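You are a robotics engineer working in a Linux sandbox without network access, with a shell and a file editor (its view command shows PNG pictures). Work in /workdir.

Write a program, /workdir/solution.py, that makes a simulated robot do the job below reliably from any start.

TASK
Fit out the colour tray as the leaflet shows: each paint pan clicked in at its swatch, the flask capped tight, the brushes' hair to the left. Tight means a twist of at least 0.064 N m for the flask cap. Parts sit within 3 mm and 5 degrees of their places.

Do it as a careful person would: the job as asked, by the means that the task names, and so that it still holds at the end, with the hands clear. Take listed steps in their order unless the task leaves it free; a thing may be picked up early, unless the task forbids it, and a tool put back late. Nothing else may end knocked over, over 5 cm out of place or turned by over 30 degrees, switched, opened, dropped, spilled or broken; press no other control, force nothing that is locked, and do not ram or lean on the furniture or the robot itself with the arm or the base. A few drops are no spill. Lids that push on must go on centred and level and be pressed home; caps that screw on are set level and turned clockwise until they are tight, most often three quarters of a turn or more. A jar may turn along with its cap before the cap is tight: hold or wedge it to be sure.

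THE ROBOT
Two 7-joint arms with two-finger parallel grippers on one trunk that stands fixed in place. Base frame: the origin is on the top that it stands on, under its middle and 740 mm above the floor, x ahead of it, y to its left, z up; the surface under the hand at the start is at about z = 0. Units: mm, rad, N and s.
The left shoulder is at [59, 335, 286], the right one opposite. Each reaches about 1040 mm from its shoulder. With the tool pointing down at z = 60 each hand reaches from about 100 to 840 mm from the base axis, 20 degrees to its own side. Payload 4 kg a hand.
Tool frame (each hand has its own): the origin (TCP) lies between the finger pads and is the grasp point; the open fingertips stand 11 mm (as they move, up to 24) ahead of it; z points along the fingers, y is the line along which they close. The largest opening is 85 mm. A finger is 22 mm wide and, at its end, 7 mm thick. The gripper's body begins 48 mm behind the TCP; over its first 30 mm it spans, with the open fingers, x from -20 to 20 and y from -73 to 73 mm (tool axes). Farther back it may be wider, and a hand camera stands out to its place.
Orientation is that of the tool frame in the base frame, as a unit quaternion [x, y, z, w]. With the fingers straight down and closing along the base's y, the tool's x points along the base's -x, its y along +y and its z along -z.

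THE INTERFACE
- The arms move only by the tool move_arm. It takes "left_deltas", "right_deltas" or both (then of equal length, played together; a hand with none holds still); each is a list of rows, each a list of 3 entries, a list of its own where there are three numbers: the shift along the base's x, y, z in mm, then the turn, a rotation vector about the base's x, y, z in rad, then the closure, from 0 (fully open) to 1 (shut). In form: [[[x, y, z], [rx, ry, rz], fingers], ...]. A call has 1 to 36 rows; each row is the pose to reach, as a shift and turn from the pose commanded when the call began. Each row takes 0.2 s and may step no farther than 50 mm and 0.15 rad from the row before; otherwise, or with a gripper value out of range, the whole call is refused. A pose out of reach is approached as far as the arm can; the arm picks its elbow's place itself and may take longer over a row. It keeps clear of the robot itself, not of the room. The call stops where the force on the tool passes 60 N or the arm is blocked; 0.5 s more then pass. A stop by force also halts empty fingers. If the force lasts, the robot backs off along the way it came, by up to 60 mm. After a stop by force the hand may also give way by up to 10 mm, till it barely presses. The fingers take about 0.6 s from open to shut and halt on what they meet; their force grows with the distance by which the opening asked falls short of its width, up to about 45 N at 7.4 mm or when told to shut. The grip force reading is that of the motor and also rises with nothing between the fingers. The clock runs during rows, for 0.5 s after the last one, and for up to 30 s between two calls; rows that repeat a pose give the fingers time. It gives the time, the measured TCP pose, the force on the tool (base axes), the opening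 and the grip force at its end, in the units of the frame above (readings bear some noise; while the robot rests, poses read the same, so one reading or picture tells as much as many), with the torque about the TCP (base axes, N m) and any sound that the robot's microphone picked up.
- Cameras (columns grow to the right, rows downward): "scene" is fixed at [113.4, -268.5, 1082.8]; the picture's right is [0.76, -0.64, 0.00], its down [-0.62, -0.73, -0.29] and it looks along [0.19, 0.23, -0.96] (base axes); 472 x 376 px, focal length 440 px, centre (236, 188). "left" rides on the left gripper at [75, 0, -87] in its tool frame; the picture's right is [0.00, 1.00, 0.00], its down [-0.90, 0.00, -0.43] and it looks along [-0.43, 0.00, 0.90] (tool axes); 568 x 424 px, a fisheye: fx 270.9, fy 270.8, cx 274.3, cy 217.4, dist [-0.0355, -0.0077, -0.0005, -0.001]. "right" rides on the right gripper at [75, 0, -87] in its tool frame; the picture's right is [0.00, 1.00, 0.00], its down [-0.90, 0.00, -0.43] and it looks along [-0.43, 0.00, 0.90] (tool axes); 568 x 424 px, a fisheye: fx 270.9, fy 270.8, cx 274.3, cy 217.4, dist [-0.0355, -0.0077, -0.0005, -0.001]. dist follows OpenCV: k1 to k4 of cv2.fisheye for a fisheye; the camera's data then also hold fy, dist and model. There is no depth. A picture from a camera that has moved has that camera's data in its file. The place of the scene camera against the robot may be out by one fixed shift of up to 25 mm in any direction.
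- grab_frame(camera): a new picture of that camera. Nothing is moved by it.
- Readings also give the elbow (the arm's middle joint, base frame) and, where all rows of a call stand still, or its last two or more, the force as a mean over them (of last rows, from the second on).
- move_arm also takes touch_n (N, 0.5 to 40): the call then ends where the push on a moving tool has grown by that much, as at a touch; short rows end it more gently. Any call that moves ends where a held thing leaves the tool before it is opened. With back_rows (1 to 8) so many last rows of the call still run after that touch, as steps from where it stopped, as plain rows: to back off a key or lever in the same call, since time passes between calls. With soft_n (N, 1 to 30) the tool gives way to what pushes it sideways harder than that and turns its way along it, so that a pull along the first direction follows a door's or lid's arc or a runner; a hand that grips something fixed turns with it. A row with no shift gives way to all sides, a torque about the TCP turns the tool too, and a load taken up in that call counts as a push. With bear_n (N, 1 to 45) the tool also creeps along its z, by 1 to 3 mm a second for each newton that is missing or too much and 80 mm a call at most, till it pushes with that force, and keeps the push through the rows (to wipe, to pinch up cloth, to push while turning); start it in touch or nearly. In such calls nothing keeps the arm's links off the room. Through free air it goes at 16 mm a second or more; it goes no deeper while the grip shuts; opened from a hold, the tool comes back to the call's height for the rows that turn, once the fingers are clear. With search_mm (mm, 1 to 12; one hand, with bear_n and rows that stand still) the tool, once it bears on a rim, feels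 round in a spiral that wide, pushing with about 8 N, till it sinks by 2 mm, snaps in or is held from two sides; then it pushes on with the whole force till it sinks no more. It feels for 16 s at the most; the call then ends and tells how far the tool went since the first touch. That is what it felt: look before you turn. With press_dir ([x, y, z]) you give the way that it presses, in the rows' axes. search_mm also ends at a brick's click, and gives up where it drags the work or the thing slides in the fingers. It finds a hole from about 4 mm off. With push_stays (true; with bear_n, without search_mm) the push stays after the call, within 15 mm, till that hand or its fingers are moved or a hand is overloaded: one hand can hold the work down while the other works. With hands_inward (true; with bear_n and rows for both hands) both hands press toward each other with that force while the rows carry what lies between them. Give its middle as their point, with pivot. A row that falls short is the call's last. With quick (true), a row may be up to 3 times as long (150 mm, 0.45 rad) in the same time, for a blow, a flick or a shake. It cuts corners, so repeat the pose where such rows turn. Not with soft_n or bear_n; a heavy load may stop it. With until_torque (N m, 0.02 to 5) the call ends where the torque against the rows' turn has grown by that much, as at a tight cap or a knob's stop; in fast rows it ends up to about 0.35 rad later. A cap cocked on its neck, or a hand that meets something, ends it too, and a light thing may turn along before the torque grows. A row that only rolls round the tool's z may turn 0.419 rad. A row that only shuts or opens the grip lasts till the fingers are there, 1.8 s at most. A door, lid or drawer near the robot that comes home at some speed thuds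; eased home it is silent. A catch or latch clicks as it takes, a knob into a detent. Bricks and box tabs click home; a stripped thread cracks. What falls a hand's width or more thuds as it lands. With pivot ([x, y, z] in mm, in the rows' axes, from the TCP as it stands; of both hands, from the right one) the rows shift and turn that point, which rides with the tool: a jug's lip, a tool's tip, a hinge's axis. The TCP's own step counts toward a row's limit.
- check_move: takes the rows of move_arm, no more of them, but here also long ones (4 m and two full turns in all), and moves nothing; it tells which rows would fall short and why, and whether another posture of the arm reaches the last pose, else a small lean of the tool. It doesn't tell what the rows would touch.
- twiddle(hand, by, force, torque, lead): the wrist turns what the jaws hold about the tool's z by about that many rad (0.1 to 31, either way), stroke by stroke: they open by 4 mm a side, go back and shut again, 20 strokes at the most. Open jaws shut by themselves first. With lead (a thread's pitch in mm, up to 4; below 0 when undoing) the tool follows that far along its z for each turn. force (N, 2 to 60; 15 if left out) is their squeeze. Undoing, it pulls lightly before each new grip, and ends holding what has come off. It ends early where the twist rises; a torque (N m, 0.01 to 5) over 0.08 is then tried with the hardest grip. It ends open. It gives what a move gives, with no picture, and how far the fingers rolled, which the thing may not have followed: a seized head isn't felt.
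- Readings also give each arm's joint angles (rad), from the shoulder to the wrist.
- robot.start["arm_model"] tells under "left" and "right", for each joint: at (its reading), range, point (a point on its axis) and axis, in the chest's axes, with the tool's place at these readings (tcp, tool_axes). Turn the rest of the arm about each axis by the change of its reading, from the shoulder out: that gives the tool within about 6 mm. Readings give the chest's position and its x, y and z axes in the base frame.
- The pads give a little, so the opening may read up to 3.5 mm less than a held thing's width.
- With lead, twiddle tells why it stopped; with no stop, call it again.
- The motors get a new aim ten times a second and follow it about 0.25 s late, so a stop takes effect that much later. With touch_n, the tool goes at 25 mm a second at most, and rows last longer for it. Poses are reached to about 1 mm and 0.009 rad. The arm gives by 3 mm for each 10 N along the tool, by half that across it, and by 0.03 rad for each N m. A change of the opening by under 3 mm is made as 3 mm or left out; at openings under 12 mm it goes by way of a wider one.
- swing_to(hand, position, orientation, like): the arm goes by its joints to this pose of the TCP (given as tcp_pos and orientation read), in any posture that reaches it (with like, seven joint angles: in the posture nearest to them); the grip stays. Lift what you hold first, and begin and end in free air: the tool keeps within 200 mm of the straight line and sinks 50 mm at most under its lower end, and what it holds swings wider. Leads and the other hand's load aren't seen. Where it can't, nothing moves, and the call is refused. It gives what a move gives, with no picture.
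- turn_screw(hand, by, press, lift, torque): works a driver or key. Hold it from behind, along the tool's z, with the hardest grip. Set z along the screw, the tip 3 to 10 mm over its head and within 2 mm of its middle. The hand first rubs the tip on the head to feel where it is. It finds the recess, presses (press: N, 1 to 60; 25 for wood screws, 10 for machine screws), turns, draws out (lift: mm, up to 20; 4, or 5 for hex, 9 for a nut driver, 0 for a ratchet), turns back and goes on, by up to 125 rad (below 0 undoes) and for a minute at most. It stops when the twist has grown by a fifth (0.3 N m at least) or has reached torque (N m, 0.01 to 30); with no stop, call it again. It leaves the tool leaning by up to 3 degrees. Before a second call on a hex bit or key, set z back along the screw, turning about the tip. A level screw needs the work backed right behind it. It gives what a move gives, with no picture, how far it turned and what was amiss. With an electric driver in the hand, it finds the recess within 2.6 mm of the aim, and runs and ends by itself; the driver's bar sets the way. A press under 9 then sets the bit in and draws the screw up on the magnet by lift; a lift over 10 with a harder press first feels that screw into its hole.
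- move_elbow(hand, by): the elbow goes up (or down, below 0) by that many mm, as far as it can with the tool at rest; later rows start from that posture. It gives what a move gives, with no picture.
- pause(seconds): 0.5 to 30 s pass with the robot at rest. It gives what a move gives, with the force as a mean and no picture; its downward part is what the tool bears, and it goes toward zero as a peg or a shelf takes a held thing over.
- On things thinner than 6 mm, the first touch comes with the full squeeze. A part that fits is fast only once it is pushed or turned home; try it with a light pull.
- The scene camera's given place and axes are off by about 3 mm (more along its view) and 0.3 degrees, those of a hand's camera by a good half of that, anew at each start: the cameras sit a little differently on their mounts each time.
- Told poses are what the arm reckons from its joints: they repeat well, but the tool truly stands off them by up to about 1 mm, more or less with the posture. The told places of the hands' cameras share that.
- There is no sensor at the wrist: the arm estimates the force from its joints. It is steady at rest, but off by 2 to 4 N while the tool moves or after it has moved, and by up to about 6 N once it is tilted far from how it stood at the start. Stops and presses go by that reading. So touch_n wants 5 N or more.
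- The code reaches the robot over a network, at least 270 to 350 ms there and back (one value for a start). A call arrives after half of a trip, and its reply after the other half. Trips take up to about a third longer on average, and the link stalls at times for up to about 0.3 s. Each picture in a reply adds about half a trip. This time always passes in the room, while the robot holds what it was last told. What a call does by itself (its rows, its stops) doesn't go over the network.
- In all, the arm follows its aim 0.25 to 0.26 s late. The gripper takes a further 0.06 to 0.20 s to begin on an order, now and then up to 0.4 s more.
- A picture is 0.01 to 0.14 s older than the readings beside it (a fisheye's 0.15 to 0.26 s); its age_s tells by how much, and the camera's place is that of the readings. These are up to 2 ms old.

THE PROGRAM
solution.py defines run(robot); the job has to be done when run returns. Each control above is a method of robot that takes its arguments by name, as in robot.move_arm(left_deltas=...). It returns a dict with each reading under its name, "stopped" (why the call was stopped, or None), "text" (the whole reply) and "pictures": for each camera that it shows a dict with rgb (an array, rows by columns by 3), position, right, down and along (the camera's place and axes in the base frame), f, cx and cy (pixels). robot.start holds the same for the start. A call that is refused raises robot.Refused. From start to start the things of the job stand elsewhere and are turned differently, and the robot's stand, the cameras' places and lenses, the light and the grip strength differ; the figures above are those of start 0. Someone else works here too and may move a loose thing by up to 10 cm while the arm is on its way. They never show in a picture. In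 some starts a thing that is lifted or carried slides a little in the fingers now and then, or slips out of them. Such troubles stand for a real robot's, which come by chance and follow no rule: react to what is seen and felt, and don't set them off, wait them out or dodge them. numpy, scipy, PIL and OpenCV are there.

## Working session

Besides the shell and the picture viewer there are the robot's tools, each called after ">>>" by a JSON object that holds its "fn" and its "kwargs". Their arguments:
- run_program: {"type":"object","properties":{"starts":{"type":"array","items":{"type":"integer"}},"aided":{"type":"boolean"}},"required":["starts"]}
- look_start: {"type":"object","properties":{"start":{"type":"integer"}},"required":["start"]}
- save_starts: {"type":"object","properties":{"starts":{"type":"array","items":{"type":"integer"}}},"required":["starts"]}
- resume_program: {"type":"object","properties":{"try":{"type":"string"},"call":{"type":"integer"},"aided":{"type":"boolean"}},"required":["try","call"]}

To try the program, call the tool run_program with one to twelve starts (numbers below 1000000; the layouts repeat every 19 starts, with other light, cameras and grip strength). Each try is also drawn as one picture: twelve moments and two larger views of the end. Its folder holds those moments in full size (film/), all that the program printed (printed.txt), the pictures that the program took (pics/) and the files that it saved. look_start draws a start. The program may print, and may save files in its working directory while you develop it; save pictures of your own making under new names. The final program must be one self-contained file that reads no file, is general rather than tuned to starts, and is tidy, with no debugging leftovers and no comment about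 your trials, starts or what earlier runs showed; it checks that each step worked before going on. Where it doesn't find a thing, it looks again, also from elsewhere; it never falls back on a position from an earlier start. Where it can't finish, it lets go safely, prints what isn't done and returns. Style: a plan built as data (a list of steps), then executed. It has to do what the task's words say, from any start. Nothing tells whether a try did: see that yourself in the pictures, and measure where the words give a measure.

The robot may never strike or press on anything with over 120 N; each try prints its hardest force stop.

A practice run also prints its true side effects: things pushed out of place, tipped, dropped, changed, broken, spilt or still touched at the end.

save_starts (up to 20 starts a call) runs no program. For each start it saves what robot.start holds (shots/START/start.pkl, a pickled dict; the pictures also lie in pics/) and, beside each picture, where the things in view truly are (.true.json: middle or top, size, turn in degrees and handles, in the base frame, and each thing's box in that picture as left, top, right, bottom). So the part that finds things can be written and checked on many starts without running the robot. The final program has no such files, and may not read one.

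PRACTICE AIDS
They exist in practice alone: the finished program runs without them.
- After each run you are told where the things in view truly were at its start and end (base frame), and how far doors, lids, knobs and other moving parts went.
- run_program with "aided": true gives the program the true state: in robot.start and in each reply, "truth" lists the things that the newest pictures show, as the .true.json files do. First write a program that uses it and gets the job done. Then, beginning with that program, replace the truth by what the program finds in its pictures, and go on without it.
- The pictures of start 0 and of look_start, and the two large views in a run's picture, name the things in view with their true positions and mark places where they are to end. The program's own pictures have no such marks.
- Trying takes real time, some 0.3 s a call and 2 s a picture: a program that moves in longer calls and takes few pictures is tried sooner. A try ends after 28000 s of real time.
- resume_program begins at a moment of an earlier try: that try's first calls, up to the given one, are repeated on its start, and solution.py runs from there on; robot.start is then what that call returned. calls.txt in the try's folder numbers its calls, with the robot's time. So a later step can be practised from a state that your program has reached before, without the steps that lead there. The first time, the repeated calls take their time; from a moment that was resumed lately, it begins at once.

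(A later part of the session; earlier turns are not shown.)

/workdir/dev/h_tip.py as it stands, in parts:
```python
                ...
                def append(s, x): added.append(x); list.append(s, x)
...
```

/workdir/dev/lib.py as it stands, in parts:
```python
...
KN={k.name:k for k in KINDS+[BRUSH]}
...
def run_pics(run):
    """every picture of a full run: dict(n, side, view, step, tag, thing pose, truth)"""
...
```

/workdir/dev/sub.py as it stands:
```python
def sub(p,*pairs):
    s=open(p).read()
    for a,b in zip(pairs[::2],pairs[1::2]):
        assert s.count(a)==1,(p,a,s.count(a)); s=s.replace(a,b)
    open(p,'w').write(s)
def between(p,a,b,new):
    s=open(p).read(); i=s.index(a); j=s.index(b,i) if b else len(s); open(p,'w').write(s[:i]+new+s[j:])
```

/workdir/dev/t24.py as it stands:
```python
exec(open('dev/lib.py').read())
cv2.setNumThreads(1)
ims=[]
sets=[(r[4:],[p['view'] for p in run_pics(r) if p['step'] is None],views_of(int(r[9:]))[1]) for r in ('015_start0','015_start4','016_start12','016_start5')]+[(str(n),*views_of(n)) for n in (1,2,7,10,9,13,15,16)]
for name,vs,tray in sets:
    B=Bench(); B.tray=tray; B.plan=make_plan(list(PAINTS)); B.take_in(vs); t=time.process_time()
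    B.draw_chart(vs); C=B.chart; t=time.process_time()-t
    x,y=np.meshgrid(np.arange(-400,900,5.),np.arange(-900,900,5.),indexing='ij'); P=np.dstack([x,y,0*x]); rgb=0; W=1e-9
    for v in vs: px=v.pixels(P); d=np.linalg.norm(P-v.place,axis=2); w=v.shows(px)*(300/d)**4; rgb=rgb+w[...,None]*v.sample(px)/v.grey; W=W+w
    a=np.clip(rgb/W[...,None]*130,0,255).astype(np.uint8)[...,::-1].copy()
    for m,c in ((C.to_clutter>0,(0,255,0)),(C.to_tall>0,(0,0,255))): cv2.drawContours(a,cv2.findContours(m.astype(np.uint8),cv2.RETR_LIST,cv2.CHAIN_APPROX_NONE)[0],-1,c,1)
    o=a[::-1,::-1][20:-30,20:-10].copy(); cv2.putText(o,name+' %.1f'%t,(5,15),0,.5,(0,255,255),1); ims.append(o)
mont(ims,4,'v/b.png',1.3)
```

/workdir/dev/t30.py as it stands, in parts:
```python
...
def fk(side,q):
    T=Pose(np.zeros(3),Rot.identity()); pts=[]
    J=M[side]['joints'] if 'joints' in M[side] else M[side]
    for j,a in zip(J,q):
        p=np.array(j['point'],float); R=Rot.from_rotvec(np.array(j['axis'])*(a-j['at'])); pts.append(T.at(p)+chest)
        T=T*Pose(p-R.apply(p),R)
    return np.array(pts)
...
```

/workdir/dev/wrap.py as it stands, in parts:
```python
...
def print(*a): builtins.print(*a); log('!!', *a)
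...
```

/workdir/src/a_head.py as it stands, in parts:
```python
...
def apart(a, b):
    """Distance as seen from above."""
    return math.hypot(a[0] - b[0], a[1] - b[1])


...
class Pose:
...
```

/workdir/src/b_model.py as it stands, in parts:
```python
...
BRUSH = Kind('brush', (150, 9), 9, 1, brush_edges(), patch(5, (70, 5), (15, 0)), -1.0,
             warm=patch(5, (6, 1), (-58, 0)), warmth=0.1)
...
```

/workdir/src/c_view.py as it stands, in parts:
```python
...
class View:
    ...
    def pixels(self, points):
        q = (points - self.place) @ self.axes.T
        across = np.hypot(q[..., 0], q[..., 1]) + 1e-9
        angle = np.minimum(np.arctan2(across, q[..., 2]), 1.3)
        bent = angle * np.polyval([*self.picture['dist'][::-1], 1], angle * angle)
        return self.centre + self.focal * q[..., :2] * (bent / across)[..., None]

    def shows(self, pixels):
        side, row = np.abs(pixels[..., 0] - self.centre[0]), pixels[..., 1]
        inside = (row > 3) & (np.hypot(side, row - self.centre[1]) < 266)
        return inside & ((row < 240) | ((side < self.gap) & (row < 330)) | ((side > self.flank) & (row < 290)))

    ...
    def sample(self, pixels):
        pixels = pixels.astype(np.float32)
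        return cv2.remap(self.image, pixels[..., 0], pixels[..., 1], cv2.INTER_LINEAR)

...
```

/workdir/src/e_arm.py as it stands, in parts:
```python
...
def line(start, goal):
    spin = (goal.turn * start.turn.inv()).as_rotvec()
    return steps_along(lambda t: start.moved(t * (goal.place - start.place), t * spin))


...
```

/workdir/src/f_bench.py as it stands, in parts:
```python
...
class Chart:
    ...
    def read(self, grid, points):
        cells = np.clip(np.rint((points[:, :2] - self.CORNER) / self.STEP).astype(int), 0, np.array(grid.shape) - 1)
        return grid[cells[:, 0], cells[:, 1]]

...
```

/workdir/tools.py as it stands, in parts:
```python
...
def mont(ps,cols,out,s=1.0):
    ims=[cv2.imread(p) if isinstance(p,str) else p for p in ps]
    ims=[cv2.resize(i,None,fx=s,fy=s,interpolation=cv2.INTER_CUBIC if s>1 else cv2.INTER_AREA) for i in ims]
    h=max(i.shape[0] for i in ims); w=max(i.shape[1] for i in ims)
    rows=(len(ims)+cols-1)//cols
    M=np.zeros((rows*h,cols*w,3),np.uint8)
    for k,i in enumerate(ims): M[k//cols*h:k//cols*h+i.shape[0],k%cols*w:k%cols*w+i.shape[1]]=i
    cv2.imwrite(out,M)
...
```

```bash
cd /workdir && python -c "
import pickle
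S=pickle.load(open('shots/0/start.pkl','rb')); print(S['arm_model']['left']); print(S['text'][:100])"; grep -n "arm_model" dev/*.py | head -5
```

```text
{'at': [-0.14748, 0.23771, -0.65293, 1.5694, 0.14539, 1.38457, 2.62183], 'range': [[-3.05433, 3.05433], [-2.19911, 2.19911], [-3.05433, 3.05433], [0.03491, 2.53073], [-3.05433, 3.05433], [-2.04204, 2.04204], [-3.05433, 3.05433]], 'point': [[60.0, 330.0, -128.3], [59.2, 335.3, 0.0], [107.3, 348.9, 204.5], [153.3, 350.6, 409.9], [328.1, 243.5, 372.1], [418.4, 191.7, 352.4], [418.2, 191.5, 185.0]], 'axis': [[0.0, 0.0, -1.0], [-0.147, 0.9891, 0.0], [0.2329, 0.0346, 0.9719], [0.4673, 0.8725, -0.143], [0.8532, -0.4874, -0.1856], [0.4959, 0.8684, -0.0006], [-0.0007, -0.0003, -1.0]], 'slides': [False, False, False, False, False, False, False], 'tcp': [418.1, 191.4, 42.9], 'tool_axes': [[-1.0, -0.0008, 0.0007], [-0.0008, 1.0, -0.0003], [-0.0007, -0.0003, -1.0]]}
time_s: 0.0
left_tcp_pos: [418.2, 191.4, 328.6]
left_orientation: [-0.001, 1.0, 0.0, 0.0]
left_force
dev/t30.py:2:S=pickle.load(open('shots/0/start.pkl','rb')); M=S['arm_model']; chest=np.array([0,0,285.7])
```

```bash
cd /workdir && python - <<'E'
exec(open('dev/sub.py').read())
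sub('dev/t30.py',"""    J=M[side]['joints'] if 'joints' in M[side] else M[side]
""","""    m=M[side]; J=[dict(point=p,axis=a,at=t) for p,a,t in zip(m['point'],m['axis'],m['at'])]
""")
E
python dev/t30.py 019_start26 019_start23 | cut -c1-130
```

```text
37 l 23 tcp [491 109  48] [ 26 -31] wrist [345  37 312] r 408 elbow [275 149 598] aside 28 
42 l 17 tcp [443 121  88] [29 53] wrist [659 242 273] r 605 elbow [449 435 406] aside 160 BLOCK
46 l move_elbow0 tcp [443 121 110] [29 53] wrist [659 243 294] r 606 elbow [427 329 490] aside 51 
61 l 10 tcp [443 120  64] [34 50] wrist [639 255 262] r 584 elbow [427 329 490] aside 46 
66 l 18 tcp [427 119  46] [  0 -40] wrist [228 120 283] r 268 elbow [ 85 -12 528] aside -193 
84 l 13 tcp [ 458 -143   52] [ 45 -31] wrist [ 343 -259  315] r 653 elbow [188 -26 468] aside -38 
89 l 18 tcp [ 209 -183   42] [60 57] wrist [339  44 206] r 399 elbow [469 281 371] aside 258 
92 l move_elbow0 tcp [ 209 -183   58] [60 58] wrist [340  44 222] r 400 elbow [341 132 528] aside 62 
100 l 19 tcp [ 208 -187   61] [-119  -32] wrist [290 -42 322] r 438 elbow [ 43 -21 516] aside -198 
127 l 20 tcp [ 543 -181   73] [  0 -32] wrist [ 379 -181  335] r 603 elbow [170 -11 505] aside -86 
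131 l 3 tcp [ 554 -181  189] [  0 -31] wrist [ 391 -180  452] r 608 elbow [171  25 553] aside -72 
157 l 16 tcp [539  40  58] [-190   49] wrist [308  84 258] r 349 elbow [244  76 566] aside -50 
177 l 16 tcp [543  40  61] [  0 -32] wrist [378  42 323] r 429 elbow [277 160 603] aside 20 
203 l 16 tcp [529 389  70] [-263  -39] wrist [551 192 307] r 509 elbow [369 258 561] aside 14 
223 l 23 tcp [547  59  61] [-15 -39] wrist [356 114 298] r 366 elbow [365 277 570] aside 137 
230 l 7 tcp [447 296 240] [30  5] wrist [471 310 548] r 411 elbow [213 456 656] aside 133 
267 r 21 tcp [532 -97  61] [  0 -31] wrist [369 -97 324] r 387 elbow [207 -87 596] aside -105 
282 l 23 tcp [545  49  61] [-15 -39] wrist [355 102 299] r 372 elbow [159  -7 516] aside -207 
298 l 9 tcp [101  92 200] [25  0] wrist [104  93 510] r 240 elbow [-125  247  654] aside -197 
312 r 26 tcp [ 527 -181   61] [  0 -40] wrist [ 327 -180  297] r 306 elbow [ 342 -291  595] aside 103 
327 r 18 tcp [543  50  61] [-10 -31] wrist [382  78 324] r 520 elbow [ 320 -134  552] aside 82 
329 r 3 tcp [540  48  26] [  0 -31] wrist [377  49 289] r 494 elbow [ 327 -135  546] aside 80 
348 l 11 tcp [545  54  59] [-188   49] wrist [311  90 258] r 346 elbow [ 84 -77 388] aside -278 
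350 l 3 tcp [542  49  24] [-180   50] wrist [304  50 222] r 371 elbow [ 61 -81 374] aside -269 
354 l move_elbow0 tcp [543  49 108] [-180   50] wrist [305  50 306] r 372 elbow [180  73 596] aside -78 
390 r 13 tcp [ 389 -255   61] [-90 -31] wrist [389 -92 324] r 406 elbow [ 271 -159  607] aside -14 
395 r 19 tcp [ 401 -272  105] [-115   46] wrist [ 305 -472  320] r 283 elbow [ 171 -628  560] aside 201 BLOCK
400 r move_elbow0 tcp [ 406 -287  127] [-115   43] wrist [ 313 -478  352] r 293 elbow [ 214 -461  654] aside 36 
435 r 9 tcp [ 435 -258   66] [-180  -32] wrist [ 601 -258  327] r 545 elbow [ 365 -133  498] aside -155 
450 r 20 tcp [120 -86  73] [-180    0] wrist [120 -86 382] r 250 elbow [ -66 -125  631] aside -172 
37 l 16 tcp [256  35  48] [ 85 -31] wrist [ 242 -126  311] r 491 elbow [220  62 568] aside 49 
42 l 18 tcp [230  98  43] [59 58] wrist [362 326 206] r 302 elbow [379 590 371] aside 264 
45 l move_elbow0 tcp [230  98  59] [59 58] wrist [362 325 222] r 302 elbow [394 425 522] aside 100 
53 l 26 tcp [228  93  59] [-120  -32] wrist [311 236 321] r 268 elbow [258 188 628] aside -63 
60 l 27 tcp [291 100  57] [60 58] wrist [420 329 220] r 360 elbow [368 610 342] aside 280 
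64 l move_elbow0 tcp [290 100  24] [61 58] wrist [417 330 187] r 357 elbow [409 470 472] aside 140 
66 l 17 tcp [232  87  44] [ 60 -32] wrist [150 -55 306] r 396 elbow [ 55  41 591] aside -70 
84 l 13 tcp [ 327 -343   85] [83 49] wrist [ 356 -108  284] r 528 elbow [367 130 493] aside 143 
88 l move_elbow0 tcp [ 327 -341   30] [83 49] wrist [ 353 -106  230] r 525 elbow [383 119 453] aside 151 
90 l 21 tcp [539 250  49] [-269  -39] wrist [539  52 287] r 554 elbow [414 254 498] aside 112 
95 l 8 tcp [540 263 190] [89  0] wrist [540 263 499] r 484 elbow [307 443 606] aside 146 
102 l 7 tcp [540 276  71] [-269  -31] wrist [542 112 334] r 529 elbow [339 187 566] aside -15 
107 l 18 tcp [529 266  52] [-209   58] wrist [300 396 214] r 249 elbow [309 649 399] aside 241 
110 l move_elbow0 tcp [528 266  63] [-209   57] wrist [300 396 228] r 249 elbow [370 487 522] aside 68 
137 l 22 tcp [ 218 -386   52] [-269   50] wrist [ 218 -148  251] r 504 elbow [270  39 504] aside 108 
142 l 18 tcp [231  84  47] [ 59 -40] wrist [131 -89 283] r 425 elbow [102  29 577] aside -8 
159 l 11 tcp [249 117  60] [60 50] wrist [367 323 259] r 307 elbow [363 459 547] aside 136 
163 l move_elbow0 tcp [255 116  25] [58 49] wrist [377 318 225] r 317 elbow [394 407 528] aside 89 
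165 l 17 tcp [233 109  46] [ 60 -40] wrist [135 -63 283] r 400 elbow [ 28  21 570] aside -88 
175 l 8 tcp [234 110  55] [ 60 -32] wrist [152 -32 317] r 374 elbow [ 46  52 601] aside -81 
180 l 17 tcp [250 137  42] [60 58] wrist [380 365 205] r 322 elbow [383 516 479] aside 149 
183 l move_elbow0 tcp [249 137  58] [60 58] wrist [380 365 221] r 322 elbow [389 430 528] aside 63 
188 l 7 tcp [231 106  63] [ 59 -32] wrist [148 -37 325] r 377 elbow [ 83  70 616] aside -37 
193 l 17 tcp [247 113  43] [60 58] wrist [378 340 207] r 318 elbow [383 540 453] aside 199 
196 l move_elbow0 tcp [247 112  57] [60 58] wrist [378 340 221] r 319 elbow [395 406 528] aside 66 
```

```bash
cd /workdir && timeout 560 python dev/t24.py
```

```text
(no output)
```

View /workdir/v/b.png

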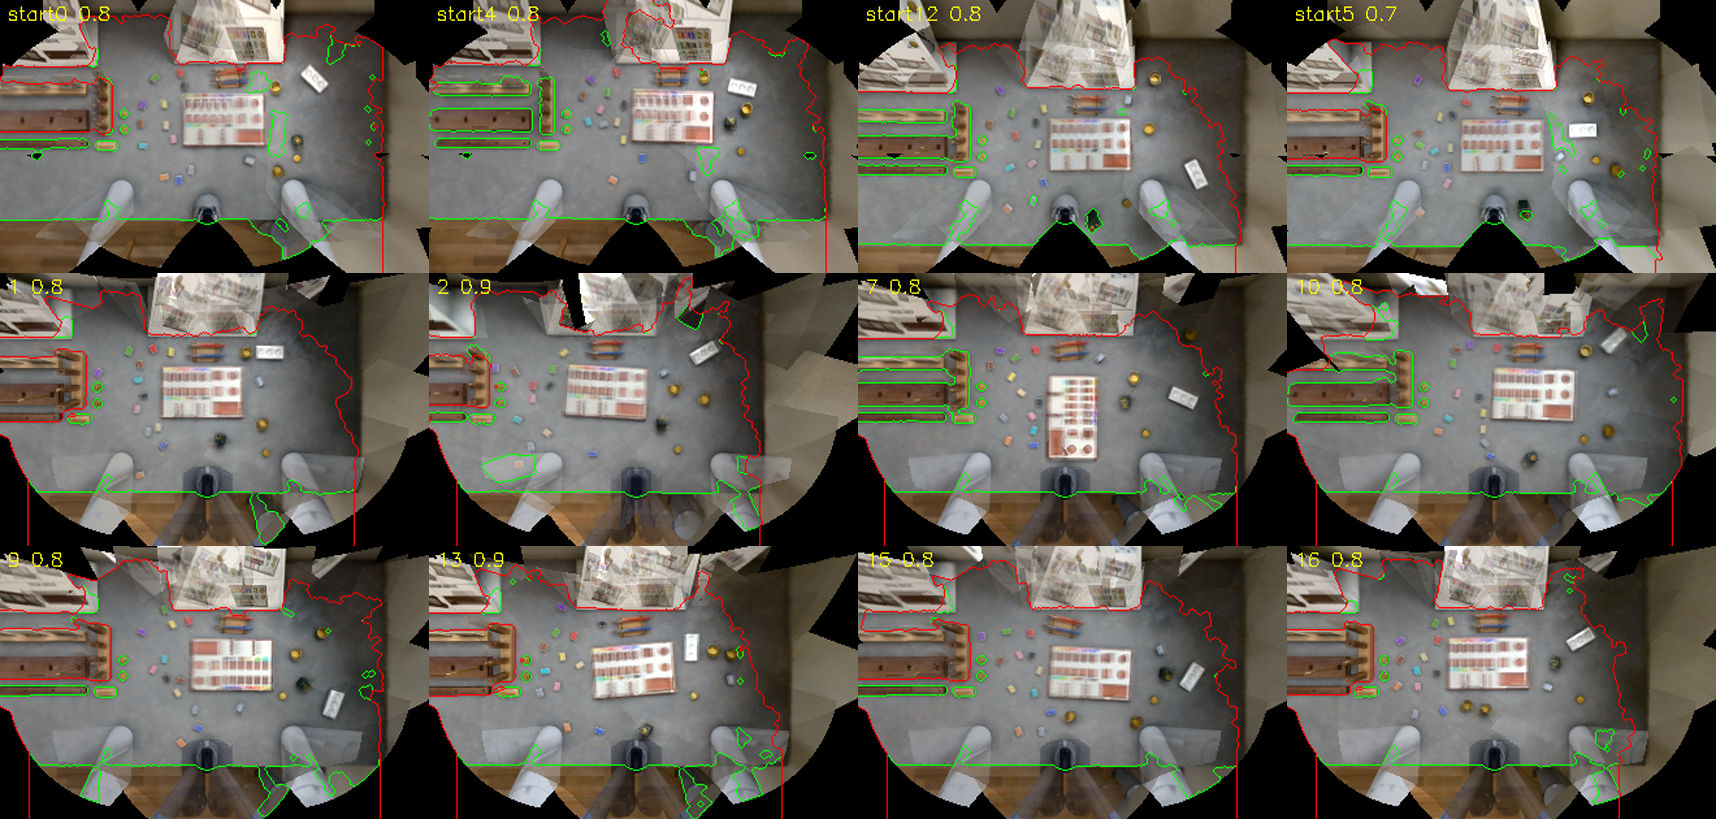

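```bash
cd /workdir && awk '/^#8[2-9] |^#9[0-9] |^#10[0-9] |^#11[0-2] |vias/' runs/019_start23/log.txt | grep -v " pic " | sed -e 's/ F \[.*q / q /' | cut -c1-150 | sed -n 1,40p; ls runs/019_start23/film; python - <<'E'
exec(open('dev/lib.py').read())
P=run_pics('019_start23'); 
ims=[cv2.cvtColor(p['view'].picture['rgb'],cv2.COLOR_RGB2BGR) for p in P if 90<p['n']<115]
print([p['n'] for p in P if 90<p['n']<115]); mont(ims,2,'v/a.png',1.0)
E
```

```text
#82 150.4 l 2  [402.7  -9.6  79.6] [88.7  0.1] w 40.7 q [ 59  39  24  97 -21  46  65]
#84 154.6 l 13  [ 327.3 -343.1   85.4] [83.  49.9] w 50.0 q [ 34  61 -38  88 -68   4 118]
#86 158.3 l 2 {'touch_n': 12} [ 327.5 -341.8   30.9] [83.6 49.8] w 50.0 q [ 28  74 -52  87 -64  -8 128]
#87 160.2 l 1  [ 327.2 -341.7   30.9] [83.7 49.8] w 33.8 q [ 28  74 -52  87 -64  -8 128]
#88 167.4 l move_elbow0 {'hand': 'left', 'by': 150} [ 327.1 -341.7   30.8] [83.7 49.8] w 33.8 q [ 34  67 -39  88  49  -4   5]
#90 172.9 l 21  [539.4 250.2  49.6] [-269.9  -39.7] w 33.8 q [ 13  60 -31  82  57  83  24]
#91 174.6 l 1 {'touch_n': 6} [540.4 249.9  39.8] [-269.9  -39.7] w 33.8 q [ 12  61 -31  82  59  82  22]
#92 176.0 l 1 {'touch_n': 12} [540.9 248.4  31.4] [-269.9  -40.6] w 33.8 q [ 13  62 -30  81  59  83  22]
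#93 177.9 l 2  [539.6 250.4  62.4] [ 90.  -39.8] w 44.6 q [ 12  59 -31  82  57  84  24]
#95 180.8 l 8  [540.1 263.5 190.3] [89.8  0. ] w 85.0 q [-23  41 -54  87  34  69  53]
#97 186.3 l move_elbow0 {'hand': 'left', 'by': 150} [540.2 263.2 190.2] [89.8  0. ] w 85.0 q [ 3 30 -6 88  3 61 79]
#99 188.0 l 2  [540.1 263.3 190. ] [89.8  0. ] w 85.0 q [ 3 30 -6 88  3 61 78]
#102 193.5 l 7  [540.5 276.4  71.7] [-269.2  -31.9] w 50.0 q [28 48  8 88 26 59 49]
#104 196.7 l 2 {'touch_n': 12} [540.8 278.7  31.4] [-269.2  -31.9] w 50.0 q [28 52  8 89 27 55 46]
#105 198.6 l 1  [540.9 278.5  31.3] [-269.1  -31.8] w 33.8 q [28 52  8 89 27 55 47]
#107 205.6 l 18  [529.2 266.   52. ] [-209.8   58.3] w 33.8 q [-51  75 -49 141   9 -51  67]
#108 207.7 l 1 {'touch_n': 6} [527.8 266.1  29. ] [-209.8   57.8] w 33.8 q [-50  79 -47 139  12 -52  68]
#109 209.1 l 2  [527.2 266.2  63.8] [-209.8   57.8] w 44.6 q [-51  72 -50 141   8 -50  65]
#110 211.8 l move_elbow0 {'hand': 'left', 'by': 150} [528.  266.7  63.8] [-209.8   57.8] w 44.6 q [-26  56 -13 142  34 -63  23]
#112 215.8 l 10  [541.2 257.4 190.6] [-209.5   -0. ] w 85.0 q [-13  34 -35  87  21  64   2]
   vias [array([504., -64., 110., 162.,  50.])]
   vias [array([295., -53., 190., 113.,  -0.])]
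   vias [array([295., -55., 190., 113.,  -0.])]
   vias [array([280., -53., 190., 113.,  -0.])]
   vias [array([295., -53., 190., 113.,  -0.])]
   vias [array([292., -53., 190., 113.,  -0.])]
   vias [array([292., -55., 190., 113.,  -0.])]
00_0s.png
01_16s.png
02_44s.png
03_69s.png
04_101s.png
05_128s.png
06_167s.png
07_199s.png
08_247s.png
09_293s.png
10_367s.png
11_463s.png
[96, 100, 103, 113]
```

View /workdir/v/a.png

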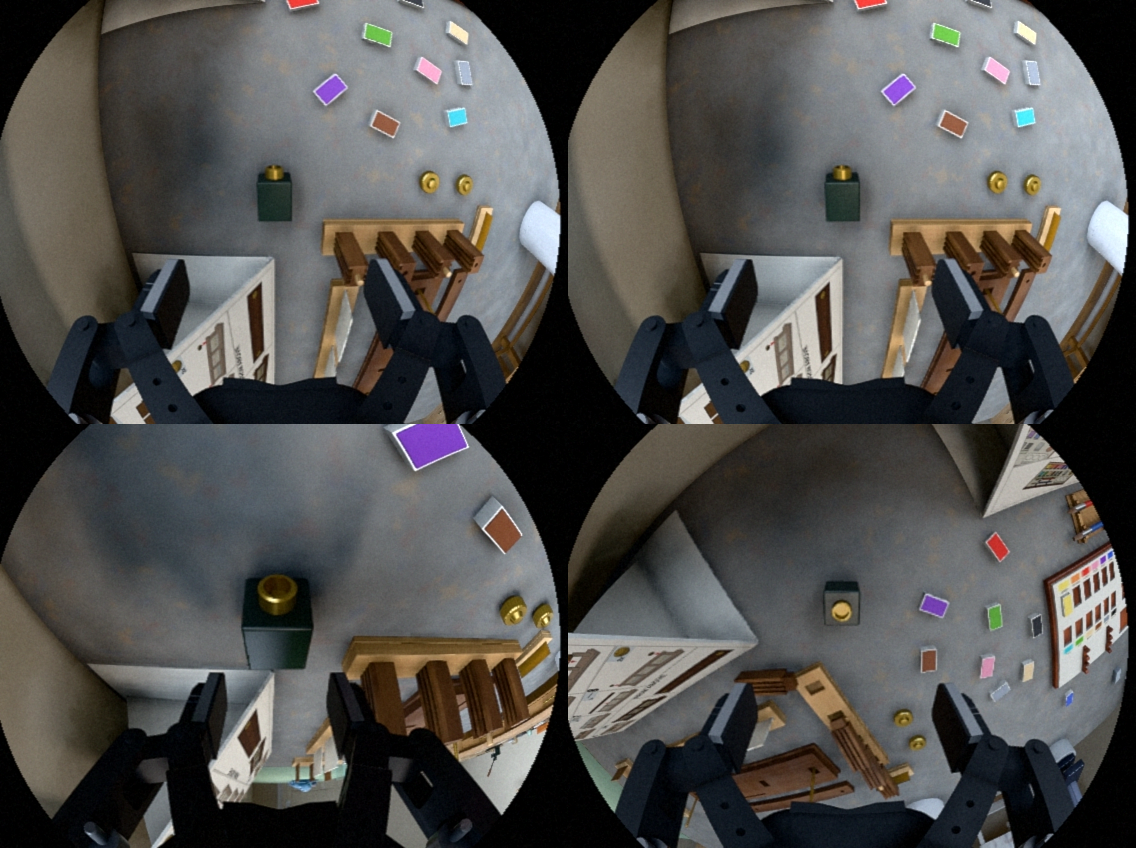

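```bash
cd /workdir && python - <<'E'
exec(open('dev/lib.py').read())
P=run_pics('019_start23'); 
# vertical slice through the row of posts, seen from several views
ims=[]
for p in P:
    if p['side']=='left' and p['n']<104:
        v=p['view']
        if not v.shows(v.pixels(np.array([[400,400,60.]]))).all() or np.linalg.norm(v.place-[400,400,60])>420: continue
        x,z=np.meshgrid(np.arange(250,560,1.),np.arange(220,-20,-1.)); pts=np.dstack([x,0*x+385,z]); im=v.sample(v.pixels(pts))[...,::-1].astype(np.uint8).copy()
        for h in (0,50,100,150,200): cv2.line(im,(0,220-h),(12,220-h),(0,255,255),1); cv2.putText(im,str(h),(14,224-h),0,.35,(0,255,255),1)
        cv2.putText(im,'%d %s'%(p['n'],v.place.astype(int)),(60,12),0,.4,(0,255,255),1); ims.append(im)
print(len(ims)); mont(ims[:8],4,'v/a.png',1.2)
E
```

```text
3
```

View /workdir/v/a.png

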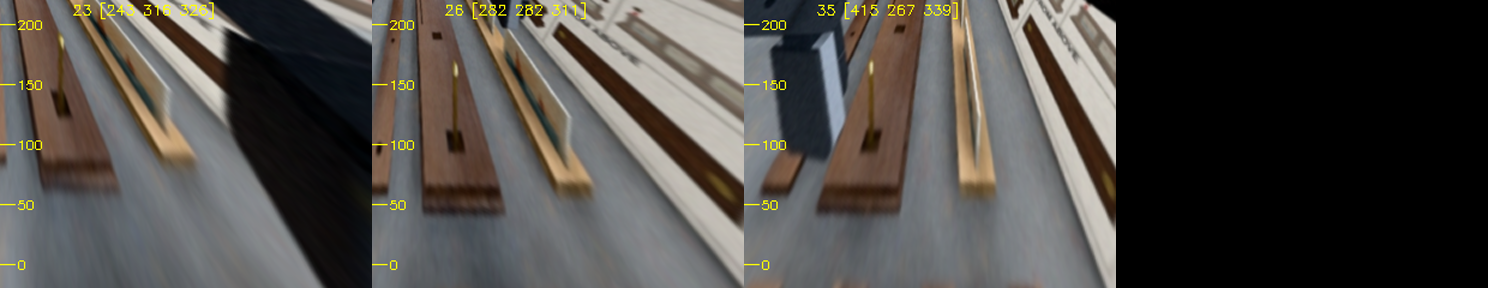

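```bash
cd /workdir && python - <<'E'
exec(open('dev/lib.py').read())
from scipy.optimize import least_squares
P={p['n']:p for p in run_pics('019_start23')}; v=P[96]['view']
for b,t in (((344,233),(345,262)),((382,232),(398,258)),((450,231),(470,250))):
    r=least_squares(lambda p: np.r_[v.pixels(np.array([p[0],p[1],18.]))-b, v.pixels(p)-t],[400,350,50.]); print(r.x,r.fun)
ims=[]
for n,p in P.items():
    if p['side']=='left' and n<104:
        v=p['view']
        if not v.shows(v.pixels(np.array([[400,340,60.]]))).all() or np.linalg.norm(v.place-[400,340,60])>420: continue
        x,z=np.meshgrid(np.arange(250,560,1.),np.arange(220,-20,-1.)); pts=np.dstack([x,0*x+r.x[1],z]); im=v.sample(v.pixels(pts))[...,::-1].astype(np.uint8).copy()
        for h in (0,50,100,150,200): cv2.line(im,(0,220-h),(12,220-h),(0,255,255),1); cv2.putText(im,str(h),(14,224-h),0,.35,(0,255,255),1)
        cv2.putText(im,'%d %s'%(n,v.place.astype(int)),(60,12),0,.4,(0,255,255),1); ims.append(im)
mont(ims[:8],4,'v/a.png',1.0)
E
```

```text
[468.2  332.61  67.7 ] [-5.12  2.21  4.44 -1.84]
[416.22 330.11  71.24] [-0.63  0.44  0.56 -0.37]
[310.04 330.71  67.24] [ 0.2  -0.21 -0.19  0.18]
```

View /workdir/v/a.png

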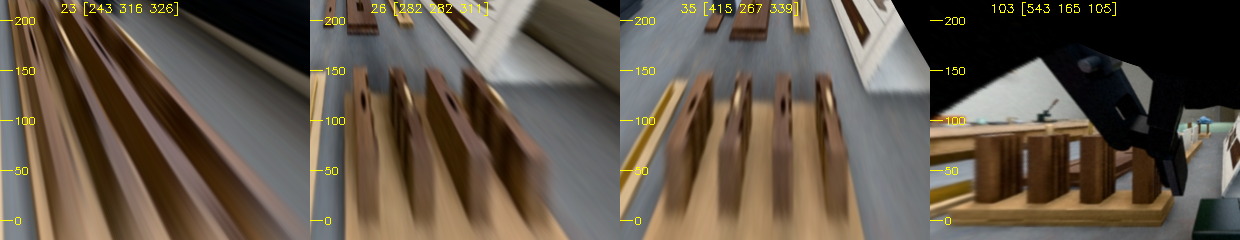

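```bash
cd /workdir && cat > dev/t31.py <<'E'
exec(open('dev/lib.py').read())
for run in sys.argv[1:]:
  rows=[]
  for r in pickle.load(open(f'runs/{run}/held.pkl','rb')):
    if not r['truth']: continue
    k=KN[r['kind']]; tool=Pose(r['tool'][0],Rot.from_quat(r['tool'][1])); held=Pose(r['held'][0],Rot.from_quat(r['held'][1])); part=tool*held
    tr=[t for t in r['truth'] if apart(t['centre'],part.place)<12 and t['centre'][2]>part.place[2] and 'tray' not in t['name']]
    tt=[t for t in r['truth'] if 'tray' in t['name']][0]
    if tr and k is not BRUSH: rows.append([*tool.turn.inv().apply(np.array(tt['centre'])-r['tray'][0])[:2],*tool.turn.inv().apply(np.array(tr[0]['centre'])-part.place)[:2]])
  rows=np.array(rows); print(run,len(rows),'tray err',rows[:,:2].mean(0),'part err',rows[:,2:].mean(0),'net',(rows[:,2:]-rows[:,:2]).mean(0),'sd',(rows[:,2:]-rows[:,:2]).std(0))
E
python dev/t31.py 016_start12 016_start5 017_start24 017_start31; grep -h "search_mm" runs/017*/log.txt | sed -e 's/.*Mz/ /' | cut -c1-260 | head -12; grep -h -B1 "left the tool" runs/01[5-9]*/log.txt | cut -c1-170
```

```text
016_start12 12 tray err [ 0.58 -0.69] part err [-0.41 -0.14] net [-0.98  0.54] sd [0.82 0.69]
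016_start5 13 tray err [ 0.33 -0.27] part err [ 0.18 -0.12] net [-0.15  0.15] sd [0.53 0.52]
017_start24 13 tray err [ 0.58 -0.2 ] part err [ 0.14 -0.09] net [-0.43  0.1 ] sd [0.56 0.43]
017_start31 13 tray err [ 0.54 -0.38] part err [ 0.01 -0.04] net [-0.54  0.34] sd [0.8  0.59]
  -0.22 stopped in row 3 (left hand): it sank and bears again, or is held from two sides ['the left tool went since the first touch: [-0.4, 0.3, -4.0]', 'heard: snap']
  0.09 stopped in row 3 (right hand): it sank and bears again, or is held from two sides ['the right tool went since the first touch: [-0.2, -0.6, -4.1]', 'heard: snap']
  0.16  ['the right tool went since the first touch: [3.0, -6.7, 0.0]']
  0.15 stopped in row 3 (right hand): it sank and bears again, or is held from two sides ['the right tool went since the first touch: [-0.4, -0.6, -4.1]', 'heard: snap']
  0.09 stopped in row 3 (right hand): it sank and bears again, or is held from two sides ['the right tool went since the first touch: [-0.4, -0.2, -4.1]', 'heard: snap']
  0.07 stopped in row 3 (right hand): it sank and bears again, or is held from two sides ['the right tool went since the first touch: [-0.3, -1.0, -4.5]', 'heard: snap']
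  0.19 stopped in row 3 (right hand): it sank and bears again, or is held from two sides ['the right tool went since the first touch: [-0.2, -1.0, -4.6]', 'heard: snap']
  -0.53  ['right hand out of reach, approached as far as the arm can: row 3 (row 3: joint 4, 7 at its end (1 is at the shoulder); short by 0.0 mm and 0.0 rad)', 'the right tool went since the first touch: [3.2, -0.2, 0.0]']
  0.12 stopped in row 3 (left hand): it sank and bears again, or is held from two sides ['the left tool went since the first touch: [-0.6, -0.7, -4.4]', 'heard: snap']
  0.1 stopped in row 3 (left hand): it sank and bears again, or is held from two sides ['the left tool went since the first touch: [-0.3, -1.7, -5.2]', 'heard: snap']
  0.0 stopped in row 3 (left hand): it sank and bears again, or is held from two sides ['the left tool went since the first touch: [-10.0, 0.5, -3.1]']
#292 700.0 r 1  [ 486.8 -408.6   28.5] [-135.     0.1] w 48.1 F [-0.5 -0.8 -0.3] Mz 0.1  
#293 701.6 r 14  [ 474.4 -363.7   74.2] [-130.3    0.1] w 40.3 F [ 1.1 -1.3 -1. ] Mz -0.01 stopped in row 4 (right hand): the held thing left the tool 
!! mixing tile: the right hand did not arrive: stopped in row 4 (right hand): the held thing left the tool; the commanded pose is now the measured one
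--
#400 885.5 r 1  [ 339.1 -339.4   40.9] [-180.1    0.1] w 34.0 F [ 1.3 -0.8  0.4] Mz 0.08  
#401 887.0 r 17  [ 347.1 -327.9   94.7] [-173.9   -0.2] w 26.3 F [-0.3 -0.7 -0.9] Mz 0.04 stopped in row 4 (right hand): the held thing left the tool 
!! flask: the right hand did not arrive: stopped in row 4 (right hand): the held thing left the tool; the commanded pose is now the measured one
--
#224 421.2 r 1  [ 142.7 -490.    24.8] [-154.3  -36. ] w 48.1 F [ 2.1 -1.   1.1] Mz -0.07  
#226 423.6 r 30  [ 173.9 -493.4   64.8] [-146.6  -35.9] w 40.3 F [-0.1  0.   1.5] Mz -0.08 stopped in row 4 (right hand): the held thing left the tool 
!! mixing tile: the right hand did not arrive: stopped in row 4 (right hand): the held thing left the tool; the commanded pose is now the measured one
--
#322 589.5 r 1  [ 340.1 -378.5   40.4] [-121.    0.] w 33.9 F [ 0.4 -0.9  2.1] Mz 0.1  
#324 592.0 r 13  [ 358.6 -279.9   94.3] [-109.5    0. ] w 24.8 F [0.9 0.5 1.2] Mz -0.02 stopped in row 6 (right hand): the held thing left the tool 
--
#120 218.5 r 1  [154.8 211.1  30.5] [-151.8    0.1] w 29.9 F [ 0.1 -0.8 -0.7] Mz -0.02  
#122 220.6 r 20  [161.4 203.6  76.4] [-157.9    0.1] w 21.2 F [-0.2 -2.2 -1. ] Mz 0.12 stopped in row 3 (right hand): the held thing left the tool 
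--
#118 225.2 l 1  [541.1 259.7  40.5] [-209.5   -0. ] w 33.8 F [1.8 0.2 2.2] Mz 0.29   q [ -8  46 -27  97  29  43  -3]
#120 228.1 l 22  [550.2 146.1  79.7] [-247.7    0.3] w 25.9 F [0.9 0.1 0.1] Mz 0.25 stopped in row 7 (left hand): the held thing left the tool  q [ -1  49 -38  87  35  55
--
#103 181.0 l 1  [ 206.8 -187.1   26.6] [-119.3  -32.1] w 33.2 F [ 0.4 -0.1  0.6] Mz -0.06  ['hardest press of base, trunk or arm so far: 45 N', 'stops so far: 1'] q [ 93 
#105 186.1 l 32  [321.1 -14.4 103. ] [-187.7    1.9] w 25.2 F [-0.2  0.3 -0.4] Mz 0.07 stopped in row 13 (left hand): the held thing left the tool ['hardest press of base
```

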